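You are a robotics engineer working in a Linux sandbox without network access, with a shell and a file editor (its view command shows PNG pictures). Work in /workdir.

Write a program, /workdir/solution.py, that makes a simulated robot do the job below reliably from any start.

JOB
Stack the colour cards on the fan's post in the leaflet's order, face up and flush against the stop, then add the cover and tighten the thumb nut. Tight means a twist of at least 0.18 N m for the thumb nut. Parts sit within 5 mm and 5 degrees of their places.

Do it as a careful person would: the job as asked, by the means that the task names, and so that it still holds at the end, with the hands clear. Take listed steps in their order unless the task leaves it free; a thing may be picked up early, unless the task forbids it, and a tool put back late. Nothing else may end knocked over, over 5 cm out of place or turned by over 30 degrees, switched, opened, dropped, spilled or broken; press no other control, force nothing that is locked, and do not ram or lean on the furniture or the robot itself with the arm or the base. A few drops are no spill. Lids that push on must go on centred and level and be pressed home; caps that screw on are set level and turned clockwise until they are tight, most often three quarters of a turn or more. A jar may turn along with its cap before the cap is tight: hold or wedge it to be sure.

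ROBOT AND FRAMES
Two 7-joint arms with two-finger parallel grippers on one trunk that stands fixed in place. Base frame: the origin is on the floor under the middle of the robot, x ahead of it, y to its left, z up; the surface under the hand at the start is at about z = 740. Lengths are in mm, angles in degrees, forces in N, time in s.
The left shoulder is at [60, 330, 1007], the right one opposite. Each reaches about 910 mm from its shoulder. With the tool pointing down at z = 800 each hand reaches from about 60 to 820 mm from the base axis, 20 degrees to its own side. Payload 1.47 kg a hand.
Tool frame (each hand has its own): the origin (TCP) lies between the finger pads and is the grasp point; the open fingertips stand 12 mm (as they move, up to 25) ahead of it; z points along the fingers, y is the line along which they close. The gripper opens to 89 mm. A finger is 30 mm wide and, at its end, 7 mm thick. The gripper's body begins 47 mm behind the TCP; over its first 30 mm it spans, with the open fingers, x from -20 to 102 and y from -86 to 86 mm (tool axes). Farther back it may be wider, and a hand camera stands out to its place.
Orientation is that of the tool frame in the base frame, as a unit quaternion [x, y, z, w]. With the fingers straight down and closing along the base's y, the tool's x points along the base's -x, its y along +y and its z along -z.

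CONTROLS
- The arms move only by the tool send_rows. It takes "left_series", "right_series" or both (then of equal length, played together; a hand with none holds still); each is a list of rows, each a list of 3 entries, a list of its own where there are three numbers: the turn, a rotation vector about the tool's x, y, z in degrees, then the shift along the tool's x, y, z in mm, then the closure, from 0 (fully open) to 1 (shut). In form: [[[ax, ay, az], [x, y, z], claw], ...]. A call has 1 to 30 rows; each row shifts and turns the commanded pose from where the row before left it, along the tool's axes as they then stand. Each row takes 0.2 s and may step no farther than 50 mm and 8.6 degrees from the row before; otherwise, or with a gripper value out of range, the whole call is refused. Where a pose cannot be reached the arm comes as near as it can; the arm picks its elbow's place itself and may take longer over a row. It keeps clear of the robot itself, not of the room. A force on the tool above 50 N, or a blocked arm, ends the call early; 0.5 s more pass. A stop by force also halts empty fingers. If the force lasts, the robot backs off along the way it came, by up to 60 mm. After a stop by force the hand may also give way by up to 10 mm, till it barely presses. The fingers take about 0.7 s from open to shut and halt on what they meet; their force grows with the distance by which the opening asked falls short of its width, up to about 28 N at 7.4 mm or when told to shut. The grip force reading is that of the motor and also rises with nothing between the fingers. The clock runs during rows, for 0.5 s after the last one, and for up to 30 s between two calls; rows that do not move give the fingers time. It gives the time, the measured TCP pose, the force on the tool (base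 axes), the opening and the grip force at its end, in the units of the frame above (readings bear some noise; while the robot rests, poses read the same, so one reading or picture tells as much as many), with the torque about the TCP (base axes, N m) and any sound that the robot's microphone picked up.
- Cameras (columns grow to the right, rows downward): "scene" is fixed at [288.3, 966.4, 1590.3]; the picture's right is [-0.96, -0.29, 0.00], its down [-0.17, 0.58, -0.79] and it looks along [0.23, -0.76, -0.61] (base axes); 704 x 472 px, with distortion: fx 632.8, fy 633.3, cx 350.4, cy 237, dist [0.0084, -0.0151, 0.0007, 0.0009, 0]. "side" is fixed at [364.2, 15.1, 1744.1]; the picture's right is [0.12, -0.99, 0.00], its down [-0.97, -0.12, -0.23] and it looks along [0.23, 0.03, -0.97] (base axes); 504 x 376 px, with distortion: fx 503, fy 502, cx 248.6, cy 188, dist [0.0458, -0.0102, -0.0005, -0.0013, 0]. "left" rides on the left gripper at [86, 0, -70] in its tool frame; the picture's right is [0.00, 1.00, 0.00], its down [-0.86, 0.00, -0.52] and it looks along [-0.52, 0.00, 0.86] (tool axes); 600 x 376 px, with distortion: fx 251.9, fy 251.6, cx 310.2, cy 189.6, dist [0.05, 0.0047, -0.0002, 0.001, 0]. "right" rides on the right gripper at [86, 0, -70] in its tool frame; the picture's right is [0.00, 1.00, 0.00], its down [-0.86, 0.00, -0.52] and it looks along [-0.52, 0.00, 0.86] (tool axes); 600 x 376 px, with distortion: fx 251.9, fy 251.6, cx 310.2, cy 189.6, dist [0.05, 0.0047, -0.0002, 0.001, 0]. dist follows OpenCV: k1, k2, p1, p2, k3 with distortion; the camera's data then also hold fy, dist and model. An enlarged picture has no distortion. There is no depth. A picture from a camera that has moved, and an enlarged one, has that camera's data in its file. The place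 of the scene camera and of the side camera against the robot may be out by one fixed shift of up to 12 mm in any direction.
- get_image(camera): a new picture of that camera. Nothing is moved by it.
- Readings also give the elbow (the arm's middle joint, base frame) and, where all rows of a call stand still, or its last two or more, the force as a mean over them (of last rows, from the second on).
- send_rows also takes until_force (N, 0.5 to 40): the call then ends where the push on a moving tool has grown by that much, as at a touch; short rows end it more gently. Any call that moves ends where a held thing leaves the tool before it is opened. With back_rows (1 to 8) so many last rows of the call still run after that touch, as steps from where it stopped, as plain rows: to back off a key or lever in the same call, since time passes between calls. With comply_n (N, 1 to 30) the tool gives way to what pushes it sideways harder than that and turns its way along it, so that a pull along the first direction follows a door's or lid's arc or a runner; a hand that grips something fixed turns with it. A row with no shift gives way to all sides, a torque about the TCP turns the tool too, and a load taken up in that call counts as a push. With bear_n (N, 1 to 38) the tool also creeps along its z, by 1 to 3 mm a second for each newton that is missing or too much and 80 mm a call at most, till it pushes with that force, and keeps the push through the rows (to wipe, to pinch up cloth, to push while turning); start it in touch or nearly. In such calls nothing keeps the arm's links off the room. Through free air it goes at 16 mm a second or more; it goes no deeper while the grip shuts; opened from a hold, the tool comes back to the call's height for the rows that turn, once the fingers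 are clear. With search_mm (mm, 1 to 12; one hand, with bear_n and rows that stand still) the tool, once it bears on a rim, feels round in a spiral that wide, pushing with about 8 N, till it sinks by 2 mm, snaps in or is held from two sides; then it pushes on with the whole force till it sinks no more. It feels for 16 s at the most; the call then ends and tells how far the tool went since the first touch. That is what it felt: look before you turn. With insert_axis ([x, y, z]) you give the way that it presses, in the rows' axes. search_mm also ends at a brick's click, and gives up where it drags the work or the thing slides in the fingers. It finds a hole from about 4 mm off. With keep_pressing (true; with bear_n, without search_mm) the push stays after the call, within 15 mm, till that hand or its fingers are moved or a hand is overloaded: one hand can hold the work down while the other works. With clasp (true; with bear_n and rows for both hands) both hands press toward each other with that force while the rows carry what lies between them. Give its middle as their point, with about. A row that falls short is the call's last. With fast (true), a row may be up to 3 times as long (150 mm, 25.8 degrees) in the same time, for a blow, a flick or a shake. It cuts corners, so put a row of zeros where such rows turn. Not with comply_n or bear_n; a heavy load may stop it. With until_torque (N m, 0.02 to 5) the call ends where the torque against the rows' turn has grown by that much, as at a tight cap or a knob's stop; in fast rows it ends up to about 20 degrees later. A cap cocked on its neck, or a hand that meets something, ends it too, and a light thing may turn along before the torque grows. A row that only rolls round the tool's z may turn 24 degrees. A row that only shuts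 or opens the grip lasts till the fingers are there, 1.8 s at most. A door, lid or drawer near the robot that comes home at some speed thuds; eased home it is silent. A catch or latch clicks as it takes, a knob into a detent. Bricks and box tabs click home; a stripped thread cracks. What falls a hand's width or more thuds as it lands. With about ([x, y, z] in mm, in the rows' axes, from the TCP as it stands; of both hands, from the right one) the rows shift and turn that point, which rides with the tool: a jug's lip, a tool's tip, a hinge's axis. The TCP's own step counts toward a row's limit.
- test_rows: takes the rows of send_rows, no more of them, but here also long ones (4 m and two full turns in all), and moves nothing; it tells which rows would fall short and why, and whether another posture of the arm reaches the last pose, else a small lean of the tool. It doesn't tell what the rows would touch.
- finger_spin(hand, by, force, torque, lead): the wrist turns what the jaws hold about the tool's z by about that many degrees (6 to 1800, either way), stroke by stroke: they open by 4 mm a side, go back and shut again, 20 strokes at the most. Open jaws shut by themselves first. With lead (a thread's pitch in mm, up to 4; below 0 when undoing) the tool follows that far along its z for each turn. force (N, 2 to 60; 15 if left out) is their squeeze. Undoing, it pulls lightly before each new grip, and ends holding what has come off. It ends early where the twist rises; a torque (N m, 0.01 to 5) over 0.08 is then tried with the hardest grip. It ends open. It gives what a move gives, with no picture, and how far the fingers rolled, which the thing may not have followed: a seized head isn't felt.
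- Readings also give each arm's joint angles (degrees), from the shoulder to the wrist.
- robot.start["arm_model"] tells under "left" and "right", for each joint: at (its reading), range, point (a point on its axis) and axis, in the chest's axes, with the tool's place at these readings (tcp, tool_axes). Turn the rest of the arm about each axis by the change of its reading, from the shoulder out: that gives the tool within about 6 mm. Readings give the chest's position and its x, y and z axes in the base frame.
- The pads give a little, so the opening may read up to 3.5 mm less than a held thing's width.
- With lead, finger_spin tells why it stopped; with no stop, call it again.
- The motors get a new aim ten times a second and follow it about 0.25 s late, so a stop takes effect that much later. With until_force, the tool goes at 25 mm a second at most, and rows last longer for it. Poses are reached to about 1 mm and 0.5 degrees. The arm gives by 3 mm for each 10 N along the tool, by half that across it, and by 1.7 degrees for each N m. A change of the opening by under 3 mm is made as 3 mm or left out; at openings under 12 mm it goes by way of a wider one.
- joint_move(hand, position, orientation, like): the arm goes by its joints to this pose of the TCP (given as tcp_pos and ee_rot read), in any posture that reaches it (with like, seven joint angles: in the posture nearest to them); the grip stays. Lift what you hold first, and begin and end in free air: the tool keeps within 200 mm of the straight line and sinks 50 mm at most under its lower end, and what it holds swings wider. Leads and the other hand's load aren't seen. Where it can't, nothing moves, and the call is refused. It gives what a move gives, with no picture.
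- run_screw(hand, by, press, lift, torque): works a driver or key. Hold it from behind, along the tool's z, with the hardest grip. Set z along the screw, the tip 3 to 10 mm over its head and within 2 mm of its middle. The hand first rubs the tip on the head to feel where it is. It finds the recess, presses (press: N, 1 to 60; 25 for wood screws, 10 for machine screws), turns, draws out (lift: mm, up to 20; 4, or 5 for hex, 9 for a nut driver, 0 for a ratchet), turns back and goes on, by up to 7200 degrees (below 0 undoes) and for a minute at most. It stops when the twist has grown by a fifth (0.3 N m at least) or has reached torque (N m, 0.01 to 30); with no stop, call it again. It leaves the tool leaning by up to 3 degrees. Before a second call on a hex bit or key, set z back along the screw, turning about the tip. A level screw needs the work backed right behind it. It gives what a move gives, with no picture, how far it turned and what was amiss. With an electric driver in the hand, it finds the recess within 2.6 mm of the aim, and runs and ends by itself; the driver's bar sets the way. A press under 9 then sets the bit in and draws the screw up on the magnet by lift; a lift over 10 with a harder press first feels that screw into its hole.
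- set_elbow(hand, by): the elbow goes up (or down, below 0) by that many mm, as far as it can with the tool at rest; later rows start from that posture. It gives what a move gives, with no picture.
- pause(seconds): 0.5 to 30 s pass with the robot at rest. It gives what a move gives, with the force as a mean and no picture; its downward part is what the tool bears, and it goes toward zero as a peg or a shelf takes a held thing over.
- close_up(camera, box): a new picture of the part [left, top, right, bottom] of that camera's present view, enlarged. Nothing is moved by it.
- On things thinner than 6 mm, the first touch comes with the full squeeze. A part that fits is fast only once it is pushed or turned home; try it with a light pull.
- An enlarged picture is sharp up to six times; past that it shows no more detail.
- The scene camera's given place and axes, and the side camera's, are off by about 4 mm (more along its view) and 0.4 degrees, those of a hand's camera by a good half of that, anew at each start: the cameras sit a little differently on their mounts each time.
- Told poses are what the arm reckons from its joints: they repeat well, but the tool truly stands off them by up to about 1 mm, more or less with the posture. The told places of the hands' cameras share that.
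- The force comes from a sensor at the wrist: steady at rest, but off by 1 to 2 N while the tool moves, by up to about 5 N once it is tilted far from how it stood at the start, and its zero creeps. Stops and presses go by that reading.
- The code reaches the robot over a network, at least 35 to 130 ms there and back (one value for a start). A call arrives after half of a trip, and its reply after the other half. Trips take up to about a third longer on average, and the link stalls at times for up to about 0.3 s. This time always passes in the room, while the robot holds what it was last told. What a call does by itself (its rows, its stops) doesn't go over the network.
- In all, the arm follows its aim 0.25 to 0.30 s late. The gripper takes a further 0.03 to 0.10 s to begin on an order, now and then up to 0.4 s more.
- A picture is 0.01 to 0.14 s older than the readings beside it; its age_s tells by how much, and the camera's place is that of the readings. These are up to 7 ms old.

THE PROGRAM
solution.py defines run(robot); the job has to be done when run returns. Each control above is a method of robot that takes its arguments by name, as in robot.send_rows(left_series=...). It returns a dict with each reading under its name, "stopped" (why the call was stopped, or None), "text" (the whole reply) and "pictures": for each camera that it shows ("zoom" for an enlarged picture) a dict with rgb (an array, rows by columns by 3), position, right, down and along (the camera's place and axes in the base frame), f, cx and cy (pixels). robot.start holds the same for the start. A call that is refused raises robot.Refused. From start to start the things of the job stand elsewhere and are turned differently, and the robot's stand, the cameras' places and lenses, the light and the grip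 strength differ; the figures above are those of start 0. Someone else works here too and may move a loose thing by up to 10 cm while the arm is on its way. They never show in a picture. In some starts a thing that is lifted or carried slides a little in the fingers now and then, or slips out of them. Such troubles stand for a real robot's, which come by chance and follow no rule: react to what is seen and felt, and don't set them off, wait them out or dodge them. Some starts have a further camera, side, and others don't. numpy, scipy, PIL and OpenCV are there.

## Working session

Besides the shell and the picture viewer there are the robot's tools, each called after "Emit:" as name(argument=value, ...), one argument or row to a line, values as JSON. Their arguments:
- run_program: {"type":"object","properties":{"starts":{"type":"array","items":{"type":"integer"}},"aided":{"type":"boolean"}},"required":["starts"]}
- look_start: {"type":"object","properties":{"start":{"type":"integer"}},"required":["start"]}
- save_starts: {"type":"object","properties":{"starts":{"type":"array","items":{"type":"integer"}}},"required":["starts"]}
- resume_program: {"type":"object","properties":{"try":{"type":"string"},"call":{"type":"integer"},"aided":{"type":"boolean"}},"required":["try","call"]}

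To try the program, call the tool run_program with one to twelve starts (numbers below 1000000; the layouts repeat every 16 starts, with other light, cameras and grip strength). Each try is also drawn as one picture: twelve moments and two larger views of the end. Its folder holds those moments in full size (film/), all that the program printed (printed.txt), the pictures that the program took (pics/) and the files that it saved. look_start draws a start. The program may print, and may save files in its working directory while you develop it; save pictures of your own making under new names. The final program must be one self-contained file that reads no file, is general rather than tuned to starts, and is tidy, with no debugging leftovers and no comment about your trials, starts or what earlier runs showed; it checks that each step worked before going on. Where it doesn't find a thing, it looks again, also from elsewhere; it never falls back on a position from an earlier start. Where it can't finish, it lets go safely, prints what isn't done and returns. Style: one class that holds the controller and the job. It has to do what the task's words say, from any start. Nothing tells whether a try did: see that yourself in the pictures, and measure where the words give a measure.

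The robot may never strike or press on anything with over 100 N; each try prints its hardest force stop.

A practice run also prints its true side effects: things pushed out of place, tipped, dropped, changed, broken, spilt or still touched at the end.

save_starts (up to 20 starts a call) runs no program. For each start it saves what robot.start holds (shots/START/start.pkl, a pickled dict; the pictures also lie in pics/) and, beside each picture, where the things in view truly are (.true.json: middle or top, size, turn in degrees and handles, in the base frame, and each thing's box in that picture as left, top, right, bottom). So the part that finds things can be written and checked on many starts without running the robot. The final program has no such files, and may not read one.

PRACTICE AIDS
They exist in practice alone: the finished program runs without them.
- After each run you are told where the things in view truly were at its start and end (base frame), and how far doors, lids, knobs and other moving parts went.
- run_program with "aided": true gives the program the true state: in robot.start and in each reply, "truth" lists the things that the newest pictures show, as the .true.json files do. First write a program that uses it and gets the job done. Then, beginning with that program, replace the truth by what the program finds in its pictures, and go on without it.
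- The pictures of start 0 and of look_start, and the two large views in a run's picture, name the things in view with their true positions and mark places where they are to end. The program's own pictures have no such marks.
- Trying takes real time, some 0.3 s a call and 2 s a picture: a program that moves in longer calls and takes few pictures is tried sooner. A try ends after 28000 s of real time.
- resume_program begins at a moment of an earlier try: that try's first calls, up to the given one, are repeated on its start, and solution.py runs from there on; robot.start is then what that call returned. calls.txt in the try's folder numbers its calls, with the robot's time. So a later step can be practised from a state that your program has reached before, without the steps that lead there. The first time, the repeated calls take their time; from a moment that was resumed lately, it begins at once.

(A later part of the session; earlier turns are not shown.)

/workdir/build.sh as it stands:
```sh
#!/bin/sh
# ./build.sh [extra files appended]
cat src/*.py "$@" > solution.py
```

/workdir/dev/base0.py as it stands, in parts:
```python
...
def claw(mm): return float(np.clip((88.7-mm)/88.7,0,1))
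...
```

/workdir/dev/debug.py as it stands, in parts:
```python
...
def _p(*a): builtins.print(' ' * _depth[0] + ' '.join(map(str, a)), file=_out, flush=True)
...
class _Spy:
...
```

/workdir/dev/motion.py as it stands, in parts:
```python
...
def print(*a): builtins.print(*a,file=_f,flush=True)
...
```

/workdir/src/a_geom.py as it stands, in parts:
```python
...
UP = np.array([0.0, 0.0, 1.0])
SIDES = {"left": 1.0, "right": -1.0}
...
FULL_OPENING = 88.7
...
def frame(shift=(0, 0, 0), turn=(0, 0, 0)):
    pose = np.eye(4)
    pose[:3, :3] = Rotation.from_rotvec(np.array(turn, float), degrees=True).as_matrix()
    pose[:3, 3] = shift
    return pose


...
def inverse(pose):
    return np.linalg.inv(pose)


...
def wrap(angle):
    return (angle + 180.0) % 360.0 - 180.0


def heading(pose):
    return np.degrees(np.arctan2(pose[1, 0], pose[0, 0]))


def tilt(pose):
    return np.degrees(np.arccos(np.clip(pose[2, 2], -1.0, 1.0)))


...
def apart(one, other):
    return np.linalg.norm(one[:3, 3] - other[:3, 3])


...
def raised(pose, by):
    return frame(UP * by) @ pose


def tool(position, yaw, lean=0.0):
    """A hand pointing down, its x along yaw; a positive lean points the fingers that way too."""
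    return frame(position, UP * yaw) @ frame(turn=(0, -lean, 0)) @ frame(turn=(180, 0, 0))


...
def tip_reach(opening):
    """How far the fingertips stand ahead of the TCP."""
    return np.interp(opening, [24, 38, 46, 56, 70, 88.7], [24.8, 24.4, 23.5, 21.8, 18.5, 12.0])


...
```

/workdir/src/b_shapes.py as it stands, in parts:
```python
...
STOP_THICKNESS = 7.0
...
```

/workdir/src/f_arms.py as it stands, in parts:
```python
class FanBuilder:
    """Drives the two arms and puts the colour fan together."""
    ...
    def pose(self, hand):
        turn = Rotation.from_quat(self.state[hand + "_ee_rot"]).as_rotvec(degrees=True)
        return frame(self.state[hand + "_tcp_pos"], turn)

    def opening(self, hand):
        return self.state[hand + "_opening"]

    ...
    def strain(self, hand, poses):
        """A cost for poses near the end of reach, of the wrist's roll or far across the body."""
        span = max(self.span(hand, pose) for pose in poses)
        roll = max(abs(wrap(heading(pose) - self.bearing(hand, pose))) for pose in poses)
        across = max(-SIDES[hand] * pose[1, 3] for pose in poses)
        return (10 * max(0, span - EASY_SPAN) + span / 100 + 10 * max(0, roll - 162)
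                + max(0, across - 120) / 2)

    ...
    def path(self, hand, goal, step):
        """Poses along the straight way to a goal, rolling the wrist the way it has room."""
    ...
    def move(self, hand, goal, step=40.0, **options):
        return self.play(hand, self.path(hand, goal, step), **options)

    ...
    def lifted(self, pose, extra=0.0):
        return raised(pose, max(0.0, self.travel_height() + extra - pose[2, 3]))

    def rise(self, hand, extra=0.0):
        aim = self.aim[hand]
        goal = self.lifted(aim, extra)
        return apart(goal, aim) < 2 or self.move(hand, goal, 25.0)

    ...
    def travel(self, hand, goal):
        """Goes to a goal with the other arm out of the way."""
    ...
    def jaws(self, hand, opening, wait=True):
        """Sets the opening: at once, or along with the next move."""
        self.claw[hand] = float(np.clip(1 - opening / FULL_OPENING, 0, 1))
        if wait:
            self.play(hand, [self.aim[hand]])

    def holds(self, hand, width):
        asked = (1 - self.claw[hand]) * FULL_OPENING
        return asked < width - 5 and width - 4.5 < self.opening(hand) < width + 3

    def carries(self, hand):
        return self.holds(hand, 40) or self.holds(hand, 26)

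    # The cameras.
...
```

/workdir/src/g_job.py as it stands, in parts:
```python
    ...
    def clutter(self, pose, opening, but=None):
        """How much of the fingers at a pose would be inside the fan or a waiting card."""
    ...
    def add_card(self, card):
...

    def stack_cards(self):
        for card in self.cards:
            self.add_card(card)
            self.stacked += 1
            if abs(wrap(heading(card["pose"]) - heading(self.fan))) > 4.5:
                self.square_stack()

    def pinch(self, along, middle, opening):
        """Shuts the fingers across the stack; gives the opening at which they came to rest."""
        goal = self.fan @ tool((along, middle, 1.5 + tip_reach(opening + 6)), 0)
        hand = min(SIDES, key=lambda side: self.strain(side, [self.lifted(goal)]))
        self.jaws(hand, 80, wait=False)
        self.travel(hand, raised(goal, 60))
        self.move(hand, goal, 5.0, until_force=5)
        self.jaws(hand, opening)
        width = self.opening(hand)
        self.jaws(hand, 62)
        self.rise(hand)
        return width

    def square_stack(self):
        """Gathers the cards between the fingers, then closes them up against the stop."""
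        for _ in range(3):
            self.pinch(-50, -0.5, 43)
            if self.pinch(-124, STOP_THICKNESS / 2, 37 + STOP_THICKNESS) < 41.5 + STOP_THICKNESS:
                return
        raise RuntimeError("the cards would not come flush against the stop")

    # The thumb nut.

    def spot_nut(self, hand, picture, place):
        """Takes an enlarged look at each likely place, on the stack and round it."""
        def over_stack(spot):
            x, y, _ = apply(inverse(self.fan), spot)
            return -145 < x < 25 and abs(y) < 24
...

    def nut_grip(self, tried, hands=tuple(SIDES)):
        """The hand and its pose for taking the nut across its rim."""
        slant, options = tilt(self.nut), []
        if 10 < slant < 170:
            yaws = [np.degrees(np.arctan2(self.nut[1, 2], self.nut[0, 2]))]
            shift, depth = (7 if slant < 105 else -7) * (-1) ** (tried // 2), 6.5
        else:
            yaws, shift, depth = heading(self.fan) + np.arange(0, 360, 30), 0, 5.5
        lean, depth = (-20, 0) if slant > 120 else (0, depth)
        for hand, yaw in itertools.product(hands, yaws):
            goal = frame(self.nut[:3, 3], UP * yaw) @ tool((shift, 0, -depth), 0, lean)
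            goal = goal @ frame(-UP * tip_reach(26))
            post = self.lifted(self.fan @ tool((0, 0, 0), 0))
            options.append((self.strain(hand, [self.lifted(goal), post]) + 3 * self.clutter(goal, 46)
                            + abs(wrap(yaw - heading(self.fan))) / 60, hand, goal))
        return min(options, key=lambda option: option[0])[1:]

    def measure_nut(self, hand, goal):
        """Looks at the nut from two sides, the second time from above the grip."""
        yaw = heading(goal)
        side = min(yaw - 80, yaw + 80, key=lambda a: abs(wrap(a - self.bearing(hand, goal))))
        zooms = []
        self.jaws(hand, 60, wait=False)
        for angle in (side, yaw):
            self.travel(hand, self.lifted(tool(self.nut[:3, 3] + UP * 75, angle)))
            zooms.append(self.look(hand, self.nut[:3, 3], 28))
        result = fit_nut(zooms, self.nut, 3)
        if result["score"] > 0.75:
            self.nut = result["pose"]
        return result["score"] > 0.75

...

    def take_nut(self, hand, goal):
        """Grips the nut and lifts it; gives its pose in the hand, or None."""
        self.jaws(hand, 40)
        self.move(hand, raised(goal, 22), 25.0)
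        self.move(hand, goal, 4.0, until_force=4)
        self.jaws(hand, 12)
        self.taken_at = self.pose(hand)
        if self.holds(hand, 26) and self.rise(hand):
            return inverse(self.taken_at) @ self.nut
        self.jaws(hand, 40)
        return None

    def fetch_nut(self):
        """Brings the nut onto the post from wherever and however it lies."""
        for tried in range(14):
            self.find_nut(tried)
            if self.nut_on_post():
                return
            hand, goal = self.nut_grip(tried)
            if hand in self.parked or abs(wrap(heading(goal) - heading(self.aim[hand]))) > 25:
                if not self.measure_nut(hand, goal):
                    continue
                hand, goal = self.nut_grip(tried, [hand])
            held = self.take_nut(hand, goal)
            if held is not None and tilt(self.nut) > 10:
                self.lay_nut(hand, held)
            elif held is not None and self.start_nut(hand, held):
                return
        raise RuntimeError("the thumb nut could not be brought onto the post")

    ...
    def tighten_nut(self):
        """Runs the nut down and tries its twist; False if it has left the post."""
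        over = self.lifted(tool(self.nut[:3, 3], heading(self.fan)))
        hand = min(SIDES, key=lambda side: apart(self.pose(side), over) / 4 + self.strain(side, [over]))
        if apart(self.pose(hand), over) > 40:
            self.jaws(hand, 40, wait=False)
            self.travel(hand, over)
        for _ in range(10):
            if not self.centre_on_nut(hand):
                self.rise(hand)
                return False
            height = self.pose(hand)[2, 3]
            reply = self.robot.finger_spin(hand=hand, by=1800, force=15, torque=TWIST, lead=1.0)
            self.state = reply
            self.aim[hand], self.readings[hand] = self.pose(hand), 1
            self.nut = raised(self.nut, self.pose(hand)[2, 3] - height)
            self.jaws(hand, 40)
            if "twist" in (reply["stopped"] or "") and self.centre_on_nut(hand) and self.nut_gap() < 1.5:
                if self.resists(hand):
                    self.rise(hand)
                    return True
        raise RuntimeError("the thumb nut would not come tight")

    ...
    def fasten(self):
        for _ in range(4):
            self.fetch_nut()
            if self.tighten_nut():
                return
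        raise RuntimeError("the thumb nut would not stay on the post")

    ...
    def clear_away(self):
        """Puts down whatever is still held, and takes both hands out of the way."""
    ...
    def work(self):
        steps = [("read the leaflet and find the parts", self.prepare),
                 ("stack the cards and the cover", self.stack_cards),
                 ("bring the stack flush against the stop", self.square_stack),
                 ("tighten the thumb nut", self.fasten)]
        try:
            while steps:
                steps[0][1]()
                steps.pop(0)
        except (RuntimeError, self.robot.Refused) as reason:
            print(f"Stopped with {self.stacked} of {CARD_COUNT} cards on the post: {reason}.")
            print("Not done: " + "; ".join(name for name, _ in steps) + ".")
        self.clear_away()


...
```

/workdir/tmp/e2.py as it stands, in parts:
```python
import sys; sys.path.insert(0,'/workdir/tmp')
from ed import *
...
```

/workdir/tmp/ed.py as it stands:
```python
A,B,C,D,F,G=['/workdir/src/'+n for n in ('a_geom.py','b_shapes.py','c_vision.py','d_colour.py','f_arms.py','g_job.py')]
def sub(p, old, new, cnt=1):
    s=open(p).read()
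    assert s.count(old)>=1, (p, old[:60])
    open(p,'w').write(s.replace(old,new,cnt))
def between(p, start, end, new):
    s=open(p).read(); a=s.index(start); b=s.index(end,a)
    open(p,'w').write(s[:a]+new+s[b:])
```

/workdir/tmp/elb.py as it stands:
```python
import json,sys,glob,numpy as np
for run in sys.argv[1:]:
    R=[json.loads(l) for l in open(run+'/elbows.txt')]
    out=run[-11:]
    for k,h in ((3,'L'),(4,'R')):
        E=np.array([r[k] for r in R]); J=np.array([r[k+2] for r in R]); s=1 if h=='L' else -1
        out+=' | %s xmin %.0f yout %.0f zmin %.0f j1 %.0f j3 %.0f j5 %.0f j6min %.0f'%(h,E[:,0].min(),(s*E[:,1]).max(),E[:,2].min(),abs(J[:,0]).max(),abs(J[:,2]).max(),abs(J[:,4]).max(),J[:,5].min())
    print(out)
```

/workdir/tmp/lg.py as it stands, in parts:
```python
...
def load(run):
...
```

```bash
cd /workdir; cat runs/028_start49/printed.txt; awk '/^square_stack/{f=1} f' runs/028_start49/out.txt | grep -v "^ *#\|best_fit\|stray_cards\|fit_card" | cut -c1-220 | tail -70
```

```text
  ! 555.5 right at <481.2 -41.7 794.9 h137.4 t179.7> aim <481.1 -41.4 781.2 h137.2 t180.0> op 40.3 F [-0.3, 0.2, 0.1] stopped in row 4 (right hand): the force on the tool changed by as much as was asked; the commanded po
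  ! 557.0 right at <482.5 -40.3 799.7 h137.4 t179.4> aim <481.2 -41.7 794.9 h137.4 t179.7> op 9.1 F [-0.4, -0.7, 8.0]  [] J [1.2, 25.9, 34.7, 118.3, -22.1, 41.5, -87.5]
 take_nut[right <481.1 -41.4 781.2 h137.2 t180.0>] -> None
 find_nut [2] t=560
  ! 561.1 right at <481.2 -40.9 848.3 h137.4 t179.7> aim <482.1 -40.5 852.6 h137.4 t179.4> op 39.5 F [0.1, 0.1, 0.1]  [] J [-1.2, 20.3, 37.9, 116.7, -16.9, 48.3, -91.0]
   .fit_nut -> fit<486.7 -43.7 764.7 h-132.7 t90.2> s0.91 [0.92 0.   0.87 0.  ] v1.00
  spot_nut[left pic [486.28   3.8 ]] -> True
  nut_grip[2] -> [right <491.9 -48.5 783.0 h137.3 t180.0>]
   .fit_nut -> fit<487.7 -44.7 763.5 h-132.6 t90.2> s0.94 [0.96 0.35 0.5  0.  ] v1.00
  measure_nut[right <491.9 -48.5 783.0 h137.3 t180.0>] -> True nut<487.7 -44.7 763.5 h-132.6 t90.2> gap -41.7 TRUE nut [488.0, -46.0, 764.0] y-133.0 t90
 find_nut -> None nut<487.7 -44.7 763.5 h-132.6 t90.2> gap -41.7 TRUE nut [488.0, -46.0, 764.0] y-133.0 t90
 nut_grip[2] -> [right <492.8 -49.4 781.7 h137.4 t180.0>]
  ! 592.0 right at <495.0 -45.9 807.2 h137.5 t179.4> aim <492.8 -49.4 803.7 h137.4 t180.0> op 42.6 F [2.9, 7.0, 13.4]  [] J [3.6, 24.6, 31.5, 116.3, -19.1, 42.5, -91.1]
  ! 597.7 right at <492.4 -49.0 801.3 h137.4 t179.8> aim <492.8 -49.4 781.7 h137.4 t180.0> op 40.7 F [-2.6, -1.3, 2.0] stopped in row 3 (right hand): the force on the tool changed by as much as was asked; the commanded p
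 take_nut[right <492.8 -49.4 781.7 h137.4 t180.0>] -> None
 find_nut [3] t=601
   .fit_nut -> fit<486.8 -44.0 765.2 h-132.5 t90.2> s0.91 [0.91 0.   0.93 0.  ] v1.00
  spot_nut[left pic [487.67   5.29]] -> True
  nut_grip[3] -> [right <491.9 -48.7 783.4 h137.5 t180.0>]
   .fit_nut -> fit<487.6 -44.7 763.7 h47.2 t90.3> s0.96 [0.99 0.37 0.5  0.  ] v1.00
  measure_nut[right <491.9 -48.7 783.4 h137.5 t180.0>] -> True nut<487.6 -44.7 763.7 h47.2 t90.3> gap -41.5 TRUE nut [488.0, -46.0, 764.0] y-133.0 t90
 find_nut -> None nut<487.6 -44.7 763.7 h47.2 t90.3> gap -41.5 TRUE nut [488.0, -46.0, 764.0] y-133.0 t90
 nut_grip[3] -> [right <492.7 -49.5 781.9 h137.2 t180.0>]
  ! 632.5 right at <494.9 -46.5 809.4 h137.4 t179.1> aim <492.7 -49.5 803.9 h137.2 t180.0> op 41.0 F [-0.5, 1.6, 9.6]  [] J [3.3, 24.7, 31.3, 116.8, -18.5, 42.6, -91.3]
  ! 635.9 right at <494.7 -47.3 807.2 h137.4 t178.8> aim <492.7 -49.5 781.9 h137.2 t180.0> op 39.9 F [-2.1, -1.5, 0.7] stopped in row 3 (right hand): the force on the tool changed by as much as was asked; the commanded p
 take_nut[right <492.7 -49.5 781.9 h137.2 t180.0>] -> None
 find_nut [4] t=640
   .fit_nut -> fit<531.3 -90.8 808.5 h-77.8 t90.0> s0.67 [0.66 0.   0.69 0.  ] v1.00
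   .fit_nut -> fit<487.0 -43.9 764.5 h-132.7 t90.1> s0.93 [0.93 0.   0.93 0.  ] v1.00
  spot_nut[left pic [487.55   5.26]] -> True
  nut_grip[4] -> [right <481.9 -39.2 782.7 h137.3 t180.0>]
   .fit_nut -> fit<487.6 -44.6 763.2 h-132.5 t90.2> s0.92 [0.95 0.33 0.5  0.  ] v1.00
  measure_nut[right <481.9 -39.2 782.7 h137.3 t180.0>] -> True nut<487.6 -44.6 763.2 h-132.5 t90.2> gap -42.0 TRUE nut [488.0, -46.0, 764.0] y-133.0 t90
 find_nut -> None nut<487.6 -44.6 763.2 h-132.5 t90.2> gap -42.0 TRUE nut [488.0, -46.0, 764.0] y-133.0 t90
 nut_grip[4] -> [right <482.4 -39.9 781.4 h137.5 t180.0>]
  ! 674.5 right at <482.4 -39.8 784.8 h137.5 t180.0> aim <482.4 -39.9 781.4 h137.5 t180.0> op 39.9 F [-0.3, -0.4, 1.1] stopped in row 6 (right hand): the force on the tool changed by as much as was asked; the commanded p
 take_nut[right <482.4 -39.9 781.4 h137.5 t180.0>] -> <-6.9 -0.5 22.7 h-89.9 t89.9>
 lay_nut [right <-6.9 -0.5 22.7 h-89.9 t89.9>] t=679
  ! 687.2 right at <437.5 -88.9 782.7 h44.9 t130.1> aim <437.1 -89.0 774.6 h45.0 t130.0> op 23.9 F [-0.2, 0.7, 0.4] stopped in row 10 (right hand): the force on the tool changed by as much as was asked; the commanded pos
 lay_nut -> None nut<446.2 -79.3 762.8 h135.1 t0.0> gap -42.4 TRUE nut [441.0, -85.0, 759.0] y113.0 t0
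 find_nut [5] t=690
  ! 701.0 right at <457.8 -436.8 952.0 h109.2 t176.8> aim <460.0 -459.7 960.0 h90.0 t180.0> op 88.9 F [-0.1, 0.1, 0.3]  ['row 12 (row 12: joint 7 at its end (1 is at the shoulder); short by 7.0 mm and 5.0 degrees)'] J [-
   .fit_nut -> fit<522.4 -94.0 805.4 h-73.3 t81.8> s0.64 [0.71 0.   0.44 0.  ] v1.00
   .fit_nut -> fit<514.0 -22.8 805.5 h101.2 t82.8> s0.54 [0.45 0.   0.71 0.  ] v1.00
   .fit_nut -> fit<441.7 -85.0 761.3 h60.2 t0.1> s0.97 [1.   0.85 0.   0.  ] v1.00
  spot_nut[right pic [446.2  -29.33]] -> True
  nut_grip[5] -> [right <441.7 -85.0 780.5 h89.8 t180.0>]
   .fit_nut -> fit<441.5 -85.4 760.2 h30.2 t1.1> s0.95 [0.96 0.93 0.   0.  ] v1.00
  measure_nut[right <441.7 -85.0 780.5 h89.8 t180.0>] -> True nut<441.5 -85.4 760.2 h30.2 t1.1> gap -44.9 TRUE nut [441.0, -85.0, 759.0] y113.0 t0
 find_nut -> None nut<441.5 -85.4 760.2 h30.2 t1.1> gap -44.9 TRUE nut [441.0, -85.0, 759.0] y113.0 t0
 nut_grip[5] -> [right <441.5 -85.4 779.5 h89.8 t180.0>]
 take_nut[right <441.5 -85.4 779.5 h89.8 t180.0>] -> <0.1 0.1 18.7 h59.7 t178.7>
 start_nut [right <0.1 0.1 18.7 h59.7 t178.7>] t=740
  nut_in_hand[right <0.1 0.1 18.7 h59.7 t178.7>] -> <0.1 0.1 18.9 h59.7 t179.3>
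  sight_post[right] -> True fan<530.0 -20.3 760.6 h89.8 t0.0> TRUE back [530.0, -80.0, 779.0] y-90.0 t0
 start_nut -> True nut<530.4 -19.8 810.2 h-41.9 t0.7> gap 5.1 TRUE nut [531.0, -20.0, 810.0] y40.0 t0
fetch_nut -> None
@@ fetch_nut calls=470
tighten_nut [] t=752
 centre_on_nut[right] -> True nut<531.1 -20.0 810.6 h-41.9 t0.2> gap 5.4 TRUE nut [531.0, -20.0, 810.0] y40.0 t0
 spin 821.0 None 1070.0 7 [530.5, -20.6, 826.7] [0.0, 0.2, 0.3]
 centre_on_nut[right] -> True nut<530.8 -20.7 807.4 h-41.9 t0.2> gap 2.3 TRUE nut [531.0, -20.0, 807.0] y50.0 t0
 spin 885.3 None 900.0 6 [530.8, -20.6, 825.0] [0.2, 0.0, 0.2]
 centre_on_nut[right] -> True nut<530.6 -21.1 805.3 h-41.9 t0.1> gap 0.1 TRUE nut [531.0, -21.0, 804.0] y-130.0 t0
 spin 916.4 the twist at the wrist rose to the torque asked for 145.0 3 [530.6, -21.0, 824.7] [0.3, -0.1, 0.3]
 centre_on_nut[right] -> True nut<530.7 -21.1 805.2 h-41.9 t0.5> gap 0.0 TRUE nut [530.0, -20.0, 804.0] y84.0 t0
  ! 924.1 right at <530.9 -20.9 825.1 h-75.5 t179.9> aim <530.7 -21.1 824.5 h-113.3 t179.9> op 23.9 F [0.2, 0.4, 0.7] stopped in row 3 (right hand): the torque grew by the amount asked; the commanded pose is now the meas
 resists[right] -> True
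tighten_nut -> True
END t=934 calls=502 cpu=156
```

View /workdir/runs/028_start49/film.png

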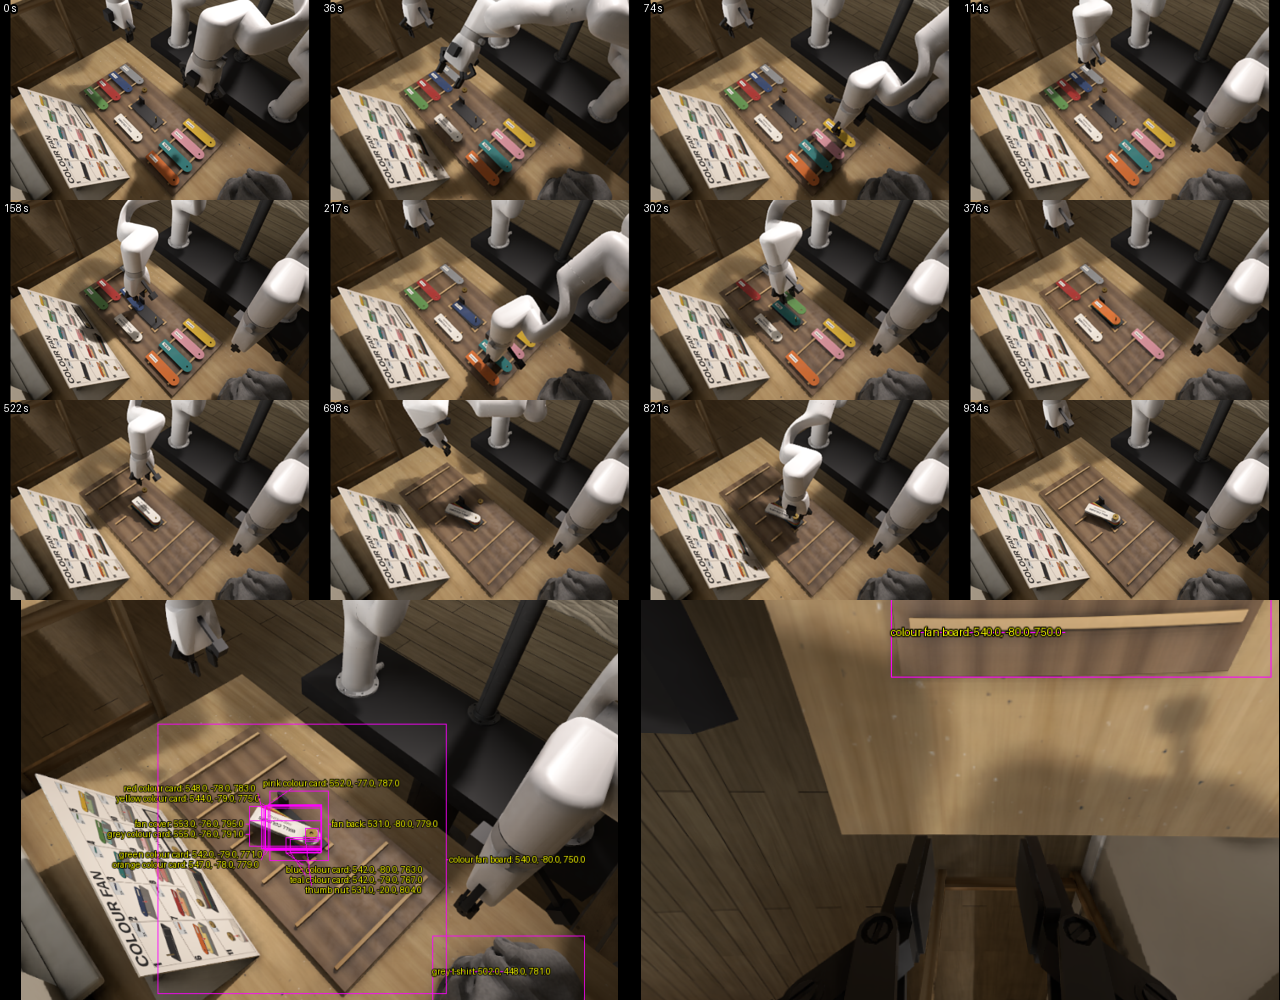

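```bash
cd /workdir; cat > tmp/e3.py <<'E'
import sys; sys.path.insert(0,'/workdir/tmp')
from ed import *
between(G, "    def stack_cards(self):", "    # The thumb nut.", '''    def stack_cards(self):
        for card in self.cards:
            self.add_card(card)
            self.stacked += 1
            if card is self.cards[-2] or abs(wrap(heading(card["pose"]) - heading(self.fan))) > 4.5:
                self.square_stack()

    def pinch(self, along, middle, opening):
        """Shuts the fingers across the stack; gives its width there, or None if they are held up."""
        goal = self.fan @ tool((along, middle, 1.5 + tip_reach(opening + 6)), 0)
        hand = min(SIDES, key=lambda side: self.strain(side, [self.lifted(goal)]))
        self.jaws(hand, 80, wait=False)
        self.travel(hand, raised(goal, 60))
        self.move(hand, goal, 5.0, until_force=4)
        width = None
        if apart(self.pose(hand), goal) < 4:
            self.jaws(hand, opening)
            width = self.opening(hand)
            self.jaws(hand, 62)
        self.rise(hand)
        return width

    def square_stack(self):
        """Gathers the cards between the fingers, then closes them up against the stop."""
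        for _ in range(3):
            if self.pinch(-50, -0.5, 43) is None:
                self.pinch(-18, -0.5, 42)
                continue
            width = self.pinch(-124, STOP_THICKNESS / 2, 37 + STOP_THICKNESS)
            if width is not None and width < 41.5 + STOP_THICKNESS:
                return
        raise RuntimeError("the cards would not come flush against the stop")

''')
between(G, "    def nut_grip(self, tried", "    def measure_nut(", '''    def nut_grip(self, tried, hands=tuple(SIDES)):
        """The hand and its pose for taking the nut: across its rim, unless the fan is in the way."""
        slant, options = tilt(self.nut), []
        yaw, turn_cost, shift, depth = heading(self.fan), 1 / 60, 0, 5.5
        if 10 < slant < 170:
            yaw, turn_cost = np.degrees(np.arctan2(self.nut[1, 2], self.nut[0, 2])), 1
            shift, depth = (7 if slant < 105 else -7) * (-1) ** (tried // 2), 6.5
        lean, depth = (-20, 0) if slant > 120 else (0, depth)
        post = self.lifted(self.fan @ tool((0, 0, 0), 0))
        for hand, turn in itertools.product(hands, range(-180, 180, 15)):
            tips = frame(self.nut[:3, 3], UP * (yaw + turn)) @ tool((shift, 0, -depth), 0, lean)
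            goal = tips @ frame(-UP * tip_reach(26))
            options.append((self.strain(hand, [self.lifted(goal), post]) + turn_cost * abs(turn)
                            + 5 * self.clutter(goal, 44), hand, goal))
        return min(options, key=lambda option: option[0])[1:]

''')
between(G, "    def take_nut(self, hand, goal):", "    def fetch_nut(", '''    def take_nut(self, hand, goal):
        """Grips the nut and lifts it; gives its pose in the hand, or None."""
        self.jaws(hand, 40)
        if self.move(hand, raised(goal, 22), 5.0, until_force=5):
            self.move(hand, goal, 4.0, until_force=4)
            self.jaws(hand, 4)
            self.taken_at = self.pose(hand)
            if self.carries(hand) and self.rise(hand):
                return inverse(self.taken_at) @ self.nut
            self.jaws(hand, 40)
        return None

''')
sub(F, "        return self.holds(hand, 40) or self.holds(hand, 26)\n", "        return any(self.holds(hand, width) for width in (40, 26, 12))\n")
sub(G, '''        hand = min(SIDES, key=lambda side: apart(self.pose(side), over) / 4 + self.strain(side, [over]))
        if apart(self.pose(hand), over) > 40:
            self.jaws(hand, 40, wait=False)
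            self.travel(hand, over)
''', '''        hand = min(SIDES, key=lambda side: self.strain(side, [over]) + 5 * (side in self.parked))
        self.jaws(hand, 40, wait=False)
        self.travel(hand, over)
''')
sub(G, "            self.fetch_nut()\n            if self.tighten_nut():", "            self.fetch_nut()\n            self.square_stack()\n            if self.tighten_nut():")
sub(G, '''                 ("stack the cards and the cover", self.stack_cards),
                 ("bring the stack flush against the stop", self.square_stack),
''', '''                 ("stack the cards against the stop and add the cover", self.stack_cards),
''')
E
python3 tmp/e3.py; grep -n "square_stack \|find_nut \[0\|find_nut \[1\|DROP\|@@ square" runs/028_start49/out.txt | cut -c1-150; ls runs/028_start49/*.pkl; grep -n "" runs/028_start49/calls.txt | awk '$2>505 && $2<545' | tr '\n' ';'
```

```text
76:   ** DROP 0 at 5/6 <526.9 -131.1 852.5 h91.2 t179.7> TRUE blue [528.0, -187.0, 763.0] y-95.0 t0
145:   ** DROP 2 at 6/6 <531.9 -98.1 852.4 h91.1 t179.9> TRUE green [576.0, -157.0, 763.0] y-96.0 t8
333:square_stack [] t=480
336:square_stack -> None
337:@@ square_stack calls=338
339: find_nut [0] t=501
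355:  ** DROP 9 at 4/4 <530.8 -61.8 852.4 h89.7 t179.7> TRUE nut [487.0, -47.0, 764.0] y-133.0 t90
358: find_nut [1] t=531
runs/028_start49/state_add_card_0.pkl
runs/028_start49/state_add_card_1.pkl
runs/028_start49/state_add_card_2.pkl
runs/028_start49/state_add_card_3.pkl
runs/028_start49/state_add_card_4.pkl
runs/028_start49/state_add_card_5.pkl
runs/028_start49/state_add_card_6.pkl
runs/028_start49/state_add_card_7.pkl
runs/028_start49/state_add_card_8.pkl
runs/028_start49/state_fetch_nut_9.pkl
runs/028_start49/state_prepare_0.pkl
runs/028_start49/state_square_stack_9.pkl
runs/028_start49/state_stack_cards_9.pkl
342:342 506.2 s close_up;343:343 511.7 s send_rows;344:344 511.8 s close_up;345:345 514.5 s send_rows;346:346 514.6 s close_up;347:347 522.2 s send_rows;348:348 523.5 s send_rows;349:349 525.3 s send_rows;350:350 526.6 s send_rows;351:351 527.9 s send_rows;352:352 529.4 s send_rows;353:353 530.8 s send_rows;354:354 531.0 s get_image;355:355 532.6 s send_rows;356:356 533.8 s pause;357:357 533.9 s get_image;358:358 534.1 s close_up;359:359 539.8 s send_rows;360:360 540.0 s close_up;361:361 542.7 s send_rows;362:362 542.8 s close_up;
```

```bash
cd /workdir; cat > tmp/go.py <<'E'
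def run(robot):
    spy = _Spy(robot); b = FanBuilder(spy)
    saved = pickle.load(open(STATE, 'rb'))
    for key, v in saved.items():
        if key not in ('aim', 'readings', 'claw', 'parked'): setattr(b, key, v)
    hand = min(SIDES, key=lambda h: apart(b.pose(h), saved['fan']))
    b.blocks = 0; b.parked = set(SIDES) - {hand}
    for h in SIDES: b.claw[h] = max(0.0, 1 - b.opening(h) / FULL_OPENING)
    try:
        GO(b, hand); b.clear_away(); _p('END t=%.0f calls=%d cpu=%.0f' % (b.state['time'], _calls[0], _time.process_time()))
    except Exception:
        _p(traceback.format_exc()); print(traceback.format_exc()[-600:])
E
cat > tmp/go2.py <<'E'
STATE = '/workdir/runs/028_start49/state_stack_cards_9.pkl'
def GO(b, hand):
    b.nut = frame((480, -40, 762))
    b.fasten()
E
./build.sh dev/debug.py tmp/go.py tmp/go2.py; python3 -c "import solution"; awk '$2>686 && $2<702' runs/028_start49/calls.txt | tr '\n' ';'
```

```text
438 687.2 s send_rows;439 688.3 s send_rows;440 689.6 s send_rows;441 697.9 s send_rows;442 701.0 s send_rows;
```

Emit:
resume_program(
  try="028_start49",
  call=354,
  aided=true,
)

```text
start 49: the program ran to its end; ended at 921 s after 133 calls; force stops 0; side effects: none; picture: runs/029_start49/film.png
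truly, at the start (base frame, mm): blue colour card middle [504.0, -305.0, 763.0], turned -90.0 degrees; teal colour card middle [576.0, 145.0, 763.0], turned -90.0 degrees; green colour card middle [648.0, -305.0, 763.0], turned -90.0 degrees; yellow colour card middle [432.0, 145.0, 763.0], turned -90.0 degrees; orange colour card middle [648.0, 145.0, 763.0], turned -90.0 degrees; red colour card middle [576.0, -305.0, 763.0], turned -90.0 degrees; pink colour card middle [504.0, 145.0, 763.0], turned -90.0 degrees; grey colour card middle [432.0, -305.0, 763.0], turned -90.0 degrees; fan cover middle [635.0, -80.0, 763.0], turned -90.0 degrees; thumb nut middle [451.0, -187.0, 759.0], turned -114.0 degrees; fan back middle [530.0, -80.0, 779.0], turned -90.0 degrees; colour fan board middle [540.0, -80.0, 750.0], turned -90.0 degrees; grey t-shirt middle [502.0, 448.0, 781.0], its own corners (two of the hem, then the upper outer ends) [[634.0, 447.0, 743.0], [487.0, 424.0, 742.0], [599.0, 553.0, 741.0], [588.0, 382.0, 741.0]], the middle of its top edge [373.0, 473.0, 747.0], 13% lying open
truly, at the end (base frame, mm): blue colour card middle [530.0, -81.0, 763.0], turned -90.0 degrees; teal colour card middle [530.0, -80.0, 767.0], turned -90.0 degrees; green colour card middle [530.0, -81.0, 771.0], turned -90.0 degrees; yellow colour card middle [530.0, -81.0, 775.0], turned -90.0 degrees; orange colour card middle [530.0, -81.0, 779.0], turned -90.0 degrees; red colour card middle [530.0, -81.0, 783.0], turned -90.0 degrees; pink colour card middle [530.0, -81.0, 787.0], turned -90.0 degrees; grey colour card middle [530.0, -81.0, 791.0], turned -90.0 degrees; fan cover middle [530.0, -81.0, 795.0], turned -90.0 degrees; thumb nut middle [530.0, -21.0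, 804.0], turned 113.0 degrees; grey t-shirt middle [502.0, 448.0, 781.0], its own corners (two of the hem, then the upper outer ends) [[634.0, 447.0, 743.0], [487.0, 424.0, 742.0], [599.0, 553.0, 741.0], [588.0, 382.0, 741.0]], the middle of its top edge [373.0, 473.0, 747.0], 13% lying open; fan back middle [530.0, -81.0, 779.0], turned -90.0 degrees; colour fan board middle [540.0, -80.0, 750.0], turned -90.0 degrees
```

```bash
cd /workdir; grep -v "^ *#\|best_fit\|stray_cards\|fit_card\|fit_nut\|spot_nut" runs/029_start49/out.txt | cut -c1-170 | head -50
```

```text
fetch_nut [] t=531
 find_nut [0] t=531
  nut_grip[0] -> [right <478.1 -45.5 783.3 h-177.9 t180.0>]
  measure_nut[right <478.1 -45.5 783.3 h-177.9 t180.0>] -> True nut<486.1 -45.7 764.1 h-132.9 t90.2> gap -41.0 TRUE nut [487.0, -47.0, 764.0] y-133.0 t90
 find_nut -> None nut<486.1 -45.7 764.1 h-132.9 t90.2> gap -41.0 TRUE nut [487.0, -47.0, 764.0] y-133.0 t90
 nut_grip[0] -> [right <479.1 -46.0 782.4 h-177.9 t180.0>]
 take_nut[right <479.1 -46.0 782.4 h-177.9 t180.0>] -> <-6.3 -0.3 18.8 h-45.1 t90.0>
 lay_nut [right <-6.3 -0.3 18.8 h-45.1 t90.0>] t=567
  ! 575.8 right at <439.2 -86.6 784.3 h44.9 t130.0> aim <438.8 -87.0 771.5 h45.0 t130.0> op 14.1 F [-0.1, 0.5, 0.7] stopped in row 7 (right hand): the force on the tool c
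 lay_nut -> None nut<446.3 -79.0 767.4 h102.4 t0.0> gap -37.7 TRUE nut [447.0, -79.0, 764.0] y46.0 t90
 find_nut [1] t=578
  ! 590.0 right at <457.4 -436.0 953.0 h109.4 t176.9> aim <460.0 -459.7 960.0 h90.0 t180.0> op 88.9 F [0.3, 0.0, -0.2]  ['row 12 (row 12: joint 7 at its end (1 is at the 
  nut_grip[1] -> [right <454.1 -84.4 782.8 h-44.2 t180.0>]
  measure_nut[right <454.1 -84.4 782.8 h-44.2 t180.0>] -> True nut<448.1 -80.2 764.3 h45.6 t90.7> gap -40.9 TRUE nut [447.0, -79.0, 764.0] y46.0 t90
 find_nut -> None nut<448.1 -80.2 764.3 h45.6 t90.7> gap -40.9 TRUE nut [447.0, -79.0, 764.0] y46.0 t90
 nut_grip[1] -> [right <453.1 -85.1 782.5 h-44.4 t180.0>]
 take_nut[right <453.1 -85.1 782.5 h-44.4 t180.0>] -> <-7.2 -0.2 18.4 h-89.9 t89.2>
 lay_nut [right <-7.2 -0.2 18.4 h-89.9 t89.2>] t=627
  ! 636.2 right at <439.2 -86.3 781.1 h45.1 t130.0> aim <439.3 -86.3 772.1 h45.0 t130.0> op 23.9 F [0.0, 0.5, 1.1] stopped in row 10 (right hand): the force on the tool c
 lay_nut -> None nut<445.8 -79.5 763.7 h134.8 t0.0> gap -41.5 TRUE nut [441.0, -84.0, 759.0] y156.0 t0
 find_nut [2] t=638
  nut_grip[2] -> [right <440.9 -85.3 778.1 h89.8 t180.0>]
  measure_nut[right <440.9 -85.3 778.1 h89.8 t180.0>] -> True nut<441.1 -84.1 760.0 h-60.2 t0.8> gap -45.1 TRUE nut [441.0, -84.0, 759.0] y156.0 t0
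 find_nut -> None nut<441.1 -84.1 760.0 h-60.2 t0.8> gap -45.1 TRUE nut [441.0, -84.0, 759.0] y156.0 t0
 nut_grip[2] -> [right <441.1 -84.1 779.3 h89.8 t180.0>]
  ! 681.8 right at <440.5 -84.0 853.2 h89.8 t179.8> aim <441.0 -84.1 852.6 h89.8 t179.9> op 4.2 F [-0.3, 0.1, 0.1] stopped in row 3 (right hand): the held thing left the 
 take_nut[right <441.1 -84.1 779.3 h89.8 t180.0>] -> None
 find_nut [3] t=683
  nut_grip[3] -> [right <441.2 -85.1 780.1 h89.8 t180.0>]
  measure_nut[right <441.2 -85.1 780.1 h89.8 t180.0>] -> True nut<440.9 -85.4 760.2 h0.0 t0.4> gap -45.0 TRUE nut [440.0, -85.0, 759.0] y157.0 t0
 find_nut -> None nut<440.9 -85.4 760.2 h0.0 t0.4> gap -45.0 TRUE nut [440.0, -85.0, 759.0] y157.0 t0
 nut_grip[3] -> [right <440.9 -85.4 779.4 h89.8 t180.0>]
 take_nut[right <440.9 -85.4 779.4 h89.8 t180.0>] -> <-0.2 -0.9 18.8 h89.8 t179.7>
 start_nut [right <-0.2 -0.9 18.8 h89.8 t179.7>] t=712
  nut_in_hand[right <-0.2 -0.9 18.8 h89.8 t179.7>] -> <-0.1 0.3 19.3 h89.8 t179.9>
  sight_post[right] -> True fan<531.3 -19.1 760.6 h89.8 t0.0> TRUE back [531.0, -79.0, 779.0] y-90.0 t0
 start_nut -> True nut<530.9 -19.4 810.2 h-72.1 t0.1> gap 5.1 TRUE nut [531.0, -19.0, 810.0] y85.0 t0
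fetch_nut -> None
@@ fetch_nut calls=88
square_stack [] t=724
 pinch[-50 -0.5 43] -> 43.3
  ! 743.8 right at <526.9 -143.4 784.2 h89.9 t179.7> aim <527.5 -143.1 784.8 h89.8 t180.0> op 47.1 F [-2.6, -1.6, 1.0] stopped in row 1 (right hand): the held thing left 
 pinch[-124 3.5 44] -> 47.1
square_stack -> None
@@ square_stack calls=102
tighten_nut [] t=746
 centre_on_nut[right] -> True nut<531.0 -19.5 810.3 h-72.1 t0.4> gap 5.2 TRUE nut [531.0, -19.0, 810.0] y85.0 t0
 spin 813.2 None 1140.0 7 [529.9, -20.5, 825.5] [0.3, 0.1, 0.1]
 centre_on_nut[right] -> True nut<530.4 -20.2 807.1 h-72.1 t0.4> gap 2.0 TRUE nut [530.0, -20.0, 806.0] y24.0 t0
 spin 878.8 None 900.0 6 [531.6, -20.8, 824.7] [0.1, -0.1, -0.1]
```

Emit:
resume_program(
  try="028_start49",
  call=440,
  aided=true,
)

```text
start 49: the program ran to its end; ended at 962 s after 85 calls; force stops 0; side effects: none; picture: runs/030_start49/film.png
truly, at the start (base frame, mm): blue colour card middle [504.0, -305.0, 763.0], turned -90.0 degrees; teal colour card middle [576.0, 145.0, 763.0], turned -90.0 degrees; green colour card middle [648.0, -305.0, 763.0], turned -90.0 degrees; yellow colour card middle [432.0, 145.0, 763.0], turned -90.0 degrees; orange colour card middle [648.0, 145.0, 763.0], turned -90.0 degrees; red colour card middle [576.0, -305.0, 763.0], turned -90.0 degrees; pink colour card middle [504.0, 145.0, 763.0], turned -90.0 degrees; grey colour card middle [432.0, -305.0, 763.0], turned -90.0 degrees; fan cover middle [635.0, -80.0, 763.0], turned -90.0 degrees; thumb nut middle [451.0, -187.0, 759.0], turned -114.0 degrees; fan back middle [530.0, -80.0, 779.0], turned -90.0 degrees; colour fan board middle [540.0, -80.0, 750.0], turned -90.0 degrees; grey t-shirt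 middle [502.0, 448.0, 781.0], its own corners (two of the hem, then the upper outer ends) [[634.0, 447.0, 743.0], [487.0, 424.0, 742.0], [599.0, 553.0, 741.0], [588.0, 382.0, 741.0]], the middle of its top edge [373.0, 473.0, 747.0], 13% lying open
truly, at the end (base frame, mm): blue colour card middle [530.0, -81.0, 763.0], turned -90.0 degrees; teal colour card middle [530.0, -80.0, 767.0], turned -90.0 degrees; green colour card middle [530.0, -81.0, 771.0], turned -90.0 degrees; yellow colour card middle [531.0, -80.0, 775.0], turned -90.0 degrees; orange colour card middle [530.0, -80.0, 779.0], turned -90.0 degrees; red colour card middle [530.0, -80.0, 783.0], turned -90.0 degrees; pink colour card middle [530.0, -80.0, 787.0], turned -90.0 degrees; grey colour card middle [531.0, -80.0, 791.0], turned -90.0 degrees; fan cover middle [531.0, -80.0, 795.0], turned -90.0 degrees; thumb nut middle [531.0, -20.0, 804.0], turned 71.0 degrees; grey t-shirt middle [502.0, 448.0, 781.0], its own corners (two of the hem, then the upper outer ends) [[634.0, 447.0, 743.0], [487.0, 424.0, 742.0], [599.0, 553.0, 741.0], [588.0, 382.0, 741.0]], the middle of its top edge [373.0, 473.0, 747.0], 13% lying open; fan back middle [531.0, -80.0, 779.0], turned -90.0 degrees; colour fan board middle [540.0, -80.0, 750.0], turned -90.0 degrees
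```

```bash
cd /workdir; cat > tmp/summ.py <<'E'
import sys,re
for run in sys.argv[1:]:
    T=open(run+'/out.txt').read().split('\n')
    c=lambda p: sum(bool(re.search(p,l)) for l in T)
    F=[max(abs(float(x)) for x in re.search(r'F \[([^\]]*)\]',l).group(1).split(',')) for l in T if l.strip().startswith('!')]
    m=[re.search(r'\] ([\d.e-]+)\]',l).group(1) for l in T if 'pair_up' in l]
    print(run[-11:],'drop',c('DROP'),'left',c('held thing left'),'findc',c(r'find_card \['),'room',c(r'make_room \['),'miss',c(r'take_card.*None$'),'post0',c('sight_post.*False'),'stack0',c('lies_on_stack.*False'),'grown',c('stack_has_grown'),'fan0',c('measure_fan.*False'),'nutf',c(r'find_nut \['),'nut0',c('measure_nut.*False'),'cen0',c('centre_on_nut.*False'),'pinch',c('pinch'),'block',c('blocked'),'short',c('short by'),'sheets',c('find_sheet'),'margin',m,'Fmax',max(F,default=0))
E
python3 tmp/summ.py runs/028_*; python3 tmp/elb.py runs/028_* | cut -c1-170
```

```text
028_start48 drop 2 left 0 findc 2 room 0 miss 0 post0 0 stack0 0 grown 0 fan0 0 nutf 1 nut0 0 cen0 0 pinch 2 block 0 short 0 sheets 2 margin ['0.0089'] Fmax 0.7
028_start49 drop 3 left 0 findc 2 room 0 miss 0 post0 0 stack0 0 grown 0 fan0 0 nutf 6 nut0 0 cen0 0 pinch 2 block 0 short 1 sheets 2 margin ['0.0102'] Fmax 13.4
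028_start50 drop 5 left 2 findc 4 room 0 miss 0 post0 0 stack0 0 grown 0 fan0 0 nutf 4 nut0 0 cen0 0 pinch 2 block 0 short 1 sheets 2 margin ['0.00512'] Fmax 1.8
028_start51 drop 3 left 1 findc 2 room 0 miss 0 post0 0 stack0 0 grown 1 fan0 0 nutf 5 nut0 0 cen0 0 pinch 2 block 0 short 0 sheets 2 margin ['0.00838'] Fmax 1.0
028_start52 drop 2 left 0 findc 1 room 0 miss 0 post0 0 stack0 0 grown 0 fan0 0 nutf 2 nut0 0 cen0 0 pinch 2 block 0 short 0 sheets 2 margin ['0.00873'] Fmax 0.7
028_start53 drop 3 left 0 findc 2 room 0 miss 0 post0 0 stack0 0 grown 0 fan0 0 nutf 4 nut0 0 cen0 0 pinch 2 block 0 short 0 sheets 2 margin ['0.00321'] Fmax 1.4
028_start56 drop 2 left 0 findc 1 room 0 miss 0 post0 0 stack0 0 grown 0 fan0 0 nutf 2 nut0 0 cen0 0 pinch 2 block 0 short 0 sheets 2 margin ['0.00791'] Fmax 0.6
028_start57 drop 3 left 0 findc 3 room 1 miss 1 post0 0 stack0 0 grown 0 fan0 0 nutf 2 nut0 0 cen0 0 pinch 2 block 0 short 0 sheets 2 margin ['0.0104'] Fmax 1.4
028_start60 drop 4 left 0 findc 3 room 0 miss 0 post0 0 stack0 0 grown 0 fan0 0 nutf 3 nut0 0 cen0 0 pinch 2 block 0 short 0 sheets 2 margin ['0.00662'] Fmax 0.9
028_start61 drop 4 left 0 findc 4 room 1 miss 0 post0 0 stack0 0 grown 0 fan0 0 nutf 2 nut0 0 cen0 0 pinch 2 block 0 short 0 sheets 2 margin ['0.00326'] Fmax 1.6
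028_start62 drop 5 left 0 findc 11 room 7 miss 0 post0 0 stack0 0 grown 0 fan0 0 nutf 3 nut0 0 cen0 0 pinch 2 block 0 short 0 sheets 2 margin ['0.00192', '0.00321'] Fmax 1.0
028_start63 drop 4 left 0 findc 4 room 0 miss 0 post0 0 stack0 0 grown 0 fan0 1 nutf 1 nut0 0 cen0 0 pinch 2 block 0 short 0 sheets 2 margin ['0.00538'] Fmax 0.8
028_start48 | L xmin 41 yout 479 zmin 1110 j1 83 j3 62 j5 33 j6min 30 | R xmin 46 yout 371 zmin 1162 j1 31 j3 33 j5 61 j6min 31
028_start49 | L xmin 45 yout 334 zmin 1193 j1 34 j3 26 j5 60 j6min 29 | R xmin 25 yout 460 zmin 929 j1 145 j3 76 j5 158 j6min 18
028_start50 | L xmin 34 yout 583 zmin 978 j1 87 j3 128 j5 176 j6min -40 | R xmin 45 yout 405 zmin 1077 j1 56 j3 49 j5 56 j6min 37
028_start51 | L xmin 10 yout 385 zmin 1124 j1 72 j3 75 j5 176 j6min -89 | R xmin 45 yout 368 zmin 1195 j1 31 j3 32 j5 59 j6min 28
028_start52 | L xmin 45 yout 396 zmin 1113 j1 46 j3 48 j5 33 j6min 34 | R xmin 45 yout 390 zmin 1059 j1 57 j3 34 j5 58 j6min 35
028_start53 | L xmin 43 yout 453 zmin 1094 j1 88 j3 93 j5 51 j6min -82 | R xmin 46 yout 336 zmin 1072 j1 35 j3 27 j5 56 j6min 39
028_start56 | L xmin -42 yout 353 zmin 1113 j1 41 j3 44 j5 63 j6min 34 | R xmin 46 yout 372 zmin 1062 j1 32 j3 34 j5 58 j6min 35
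028_start57 | L xmin 44 yout 420 zmin 1113 j1 79 j3 62 j5 61 j6min 30 | R xmin 46 yout 414 zmin 1163 j1 52 j3 52 j5 57 j6min 32
028_start60 | L xmin 42 yout 370 zmin 1162 j1 45 j3 52 j5 60 j6min 27 | R xmin 46 yout 375 zmin 1201 j1 82 j3 38 j5 176 j6min -80
028_start61 | L xmin 36 yout 378 zmin 1096 j1 47 j3 58 j5 53 j6min 30 | R xmin 29 yout 375 zmin 1163 j1 39 j3 29 j5 57 j6min 31
028_start62 | L xmin 50 yout 433 zmin 1067 j1 139 j3 138 j5 176 j6min -67 | R xmin 45 yout 425 zmin 1061 j1 82 j3 53 j5 57 j6min 35
028_start63 | L xmin 37 yout 379 zmin 1083 j1 43 j3 46 j5 34 j6min 34 | R xmin 45 yout 368 zmin 1088 j1 35 j3 30 j5 56 j6min 36
```

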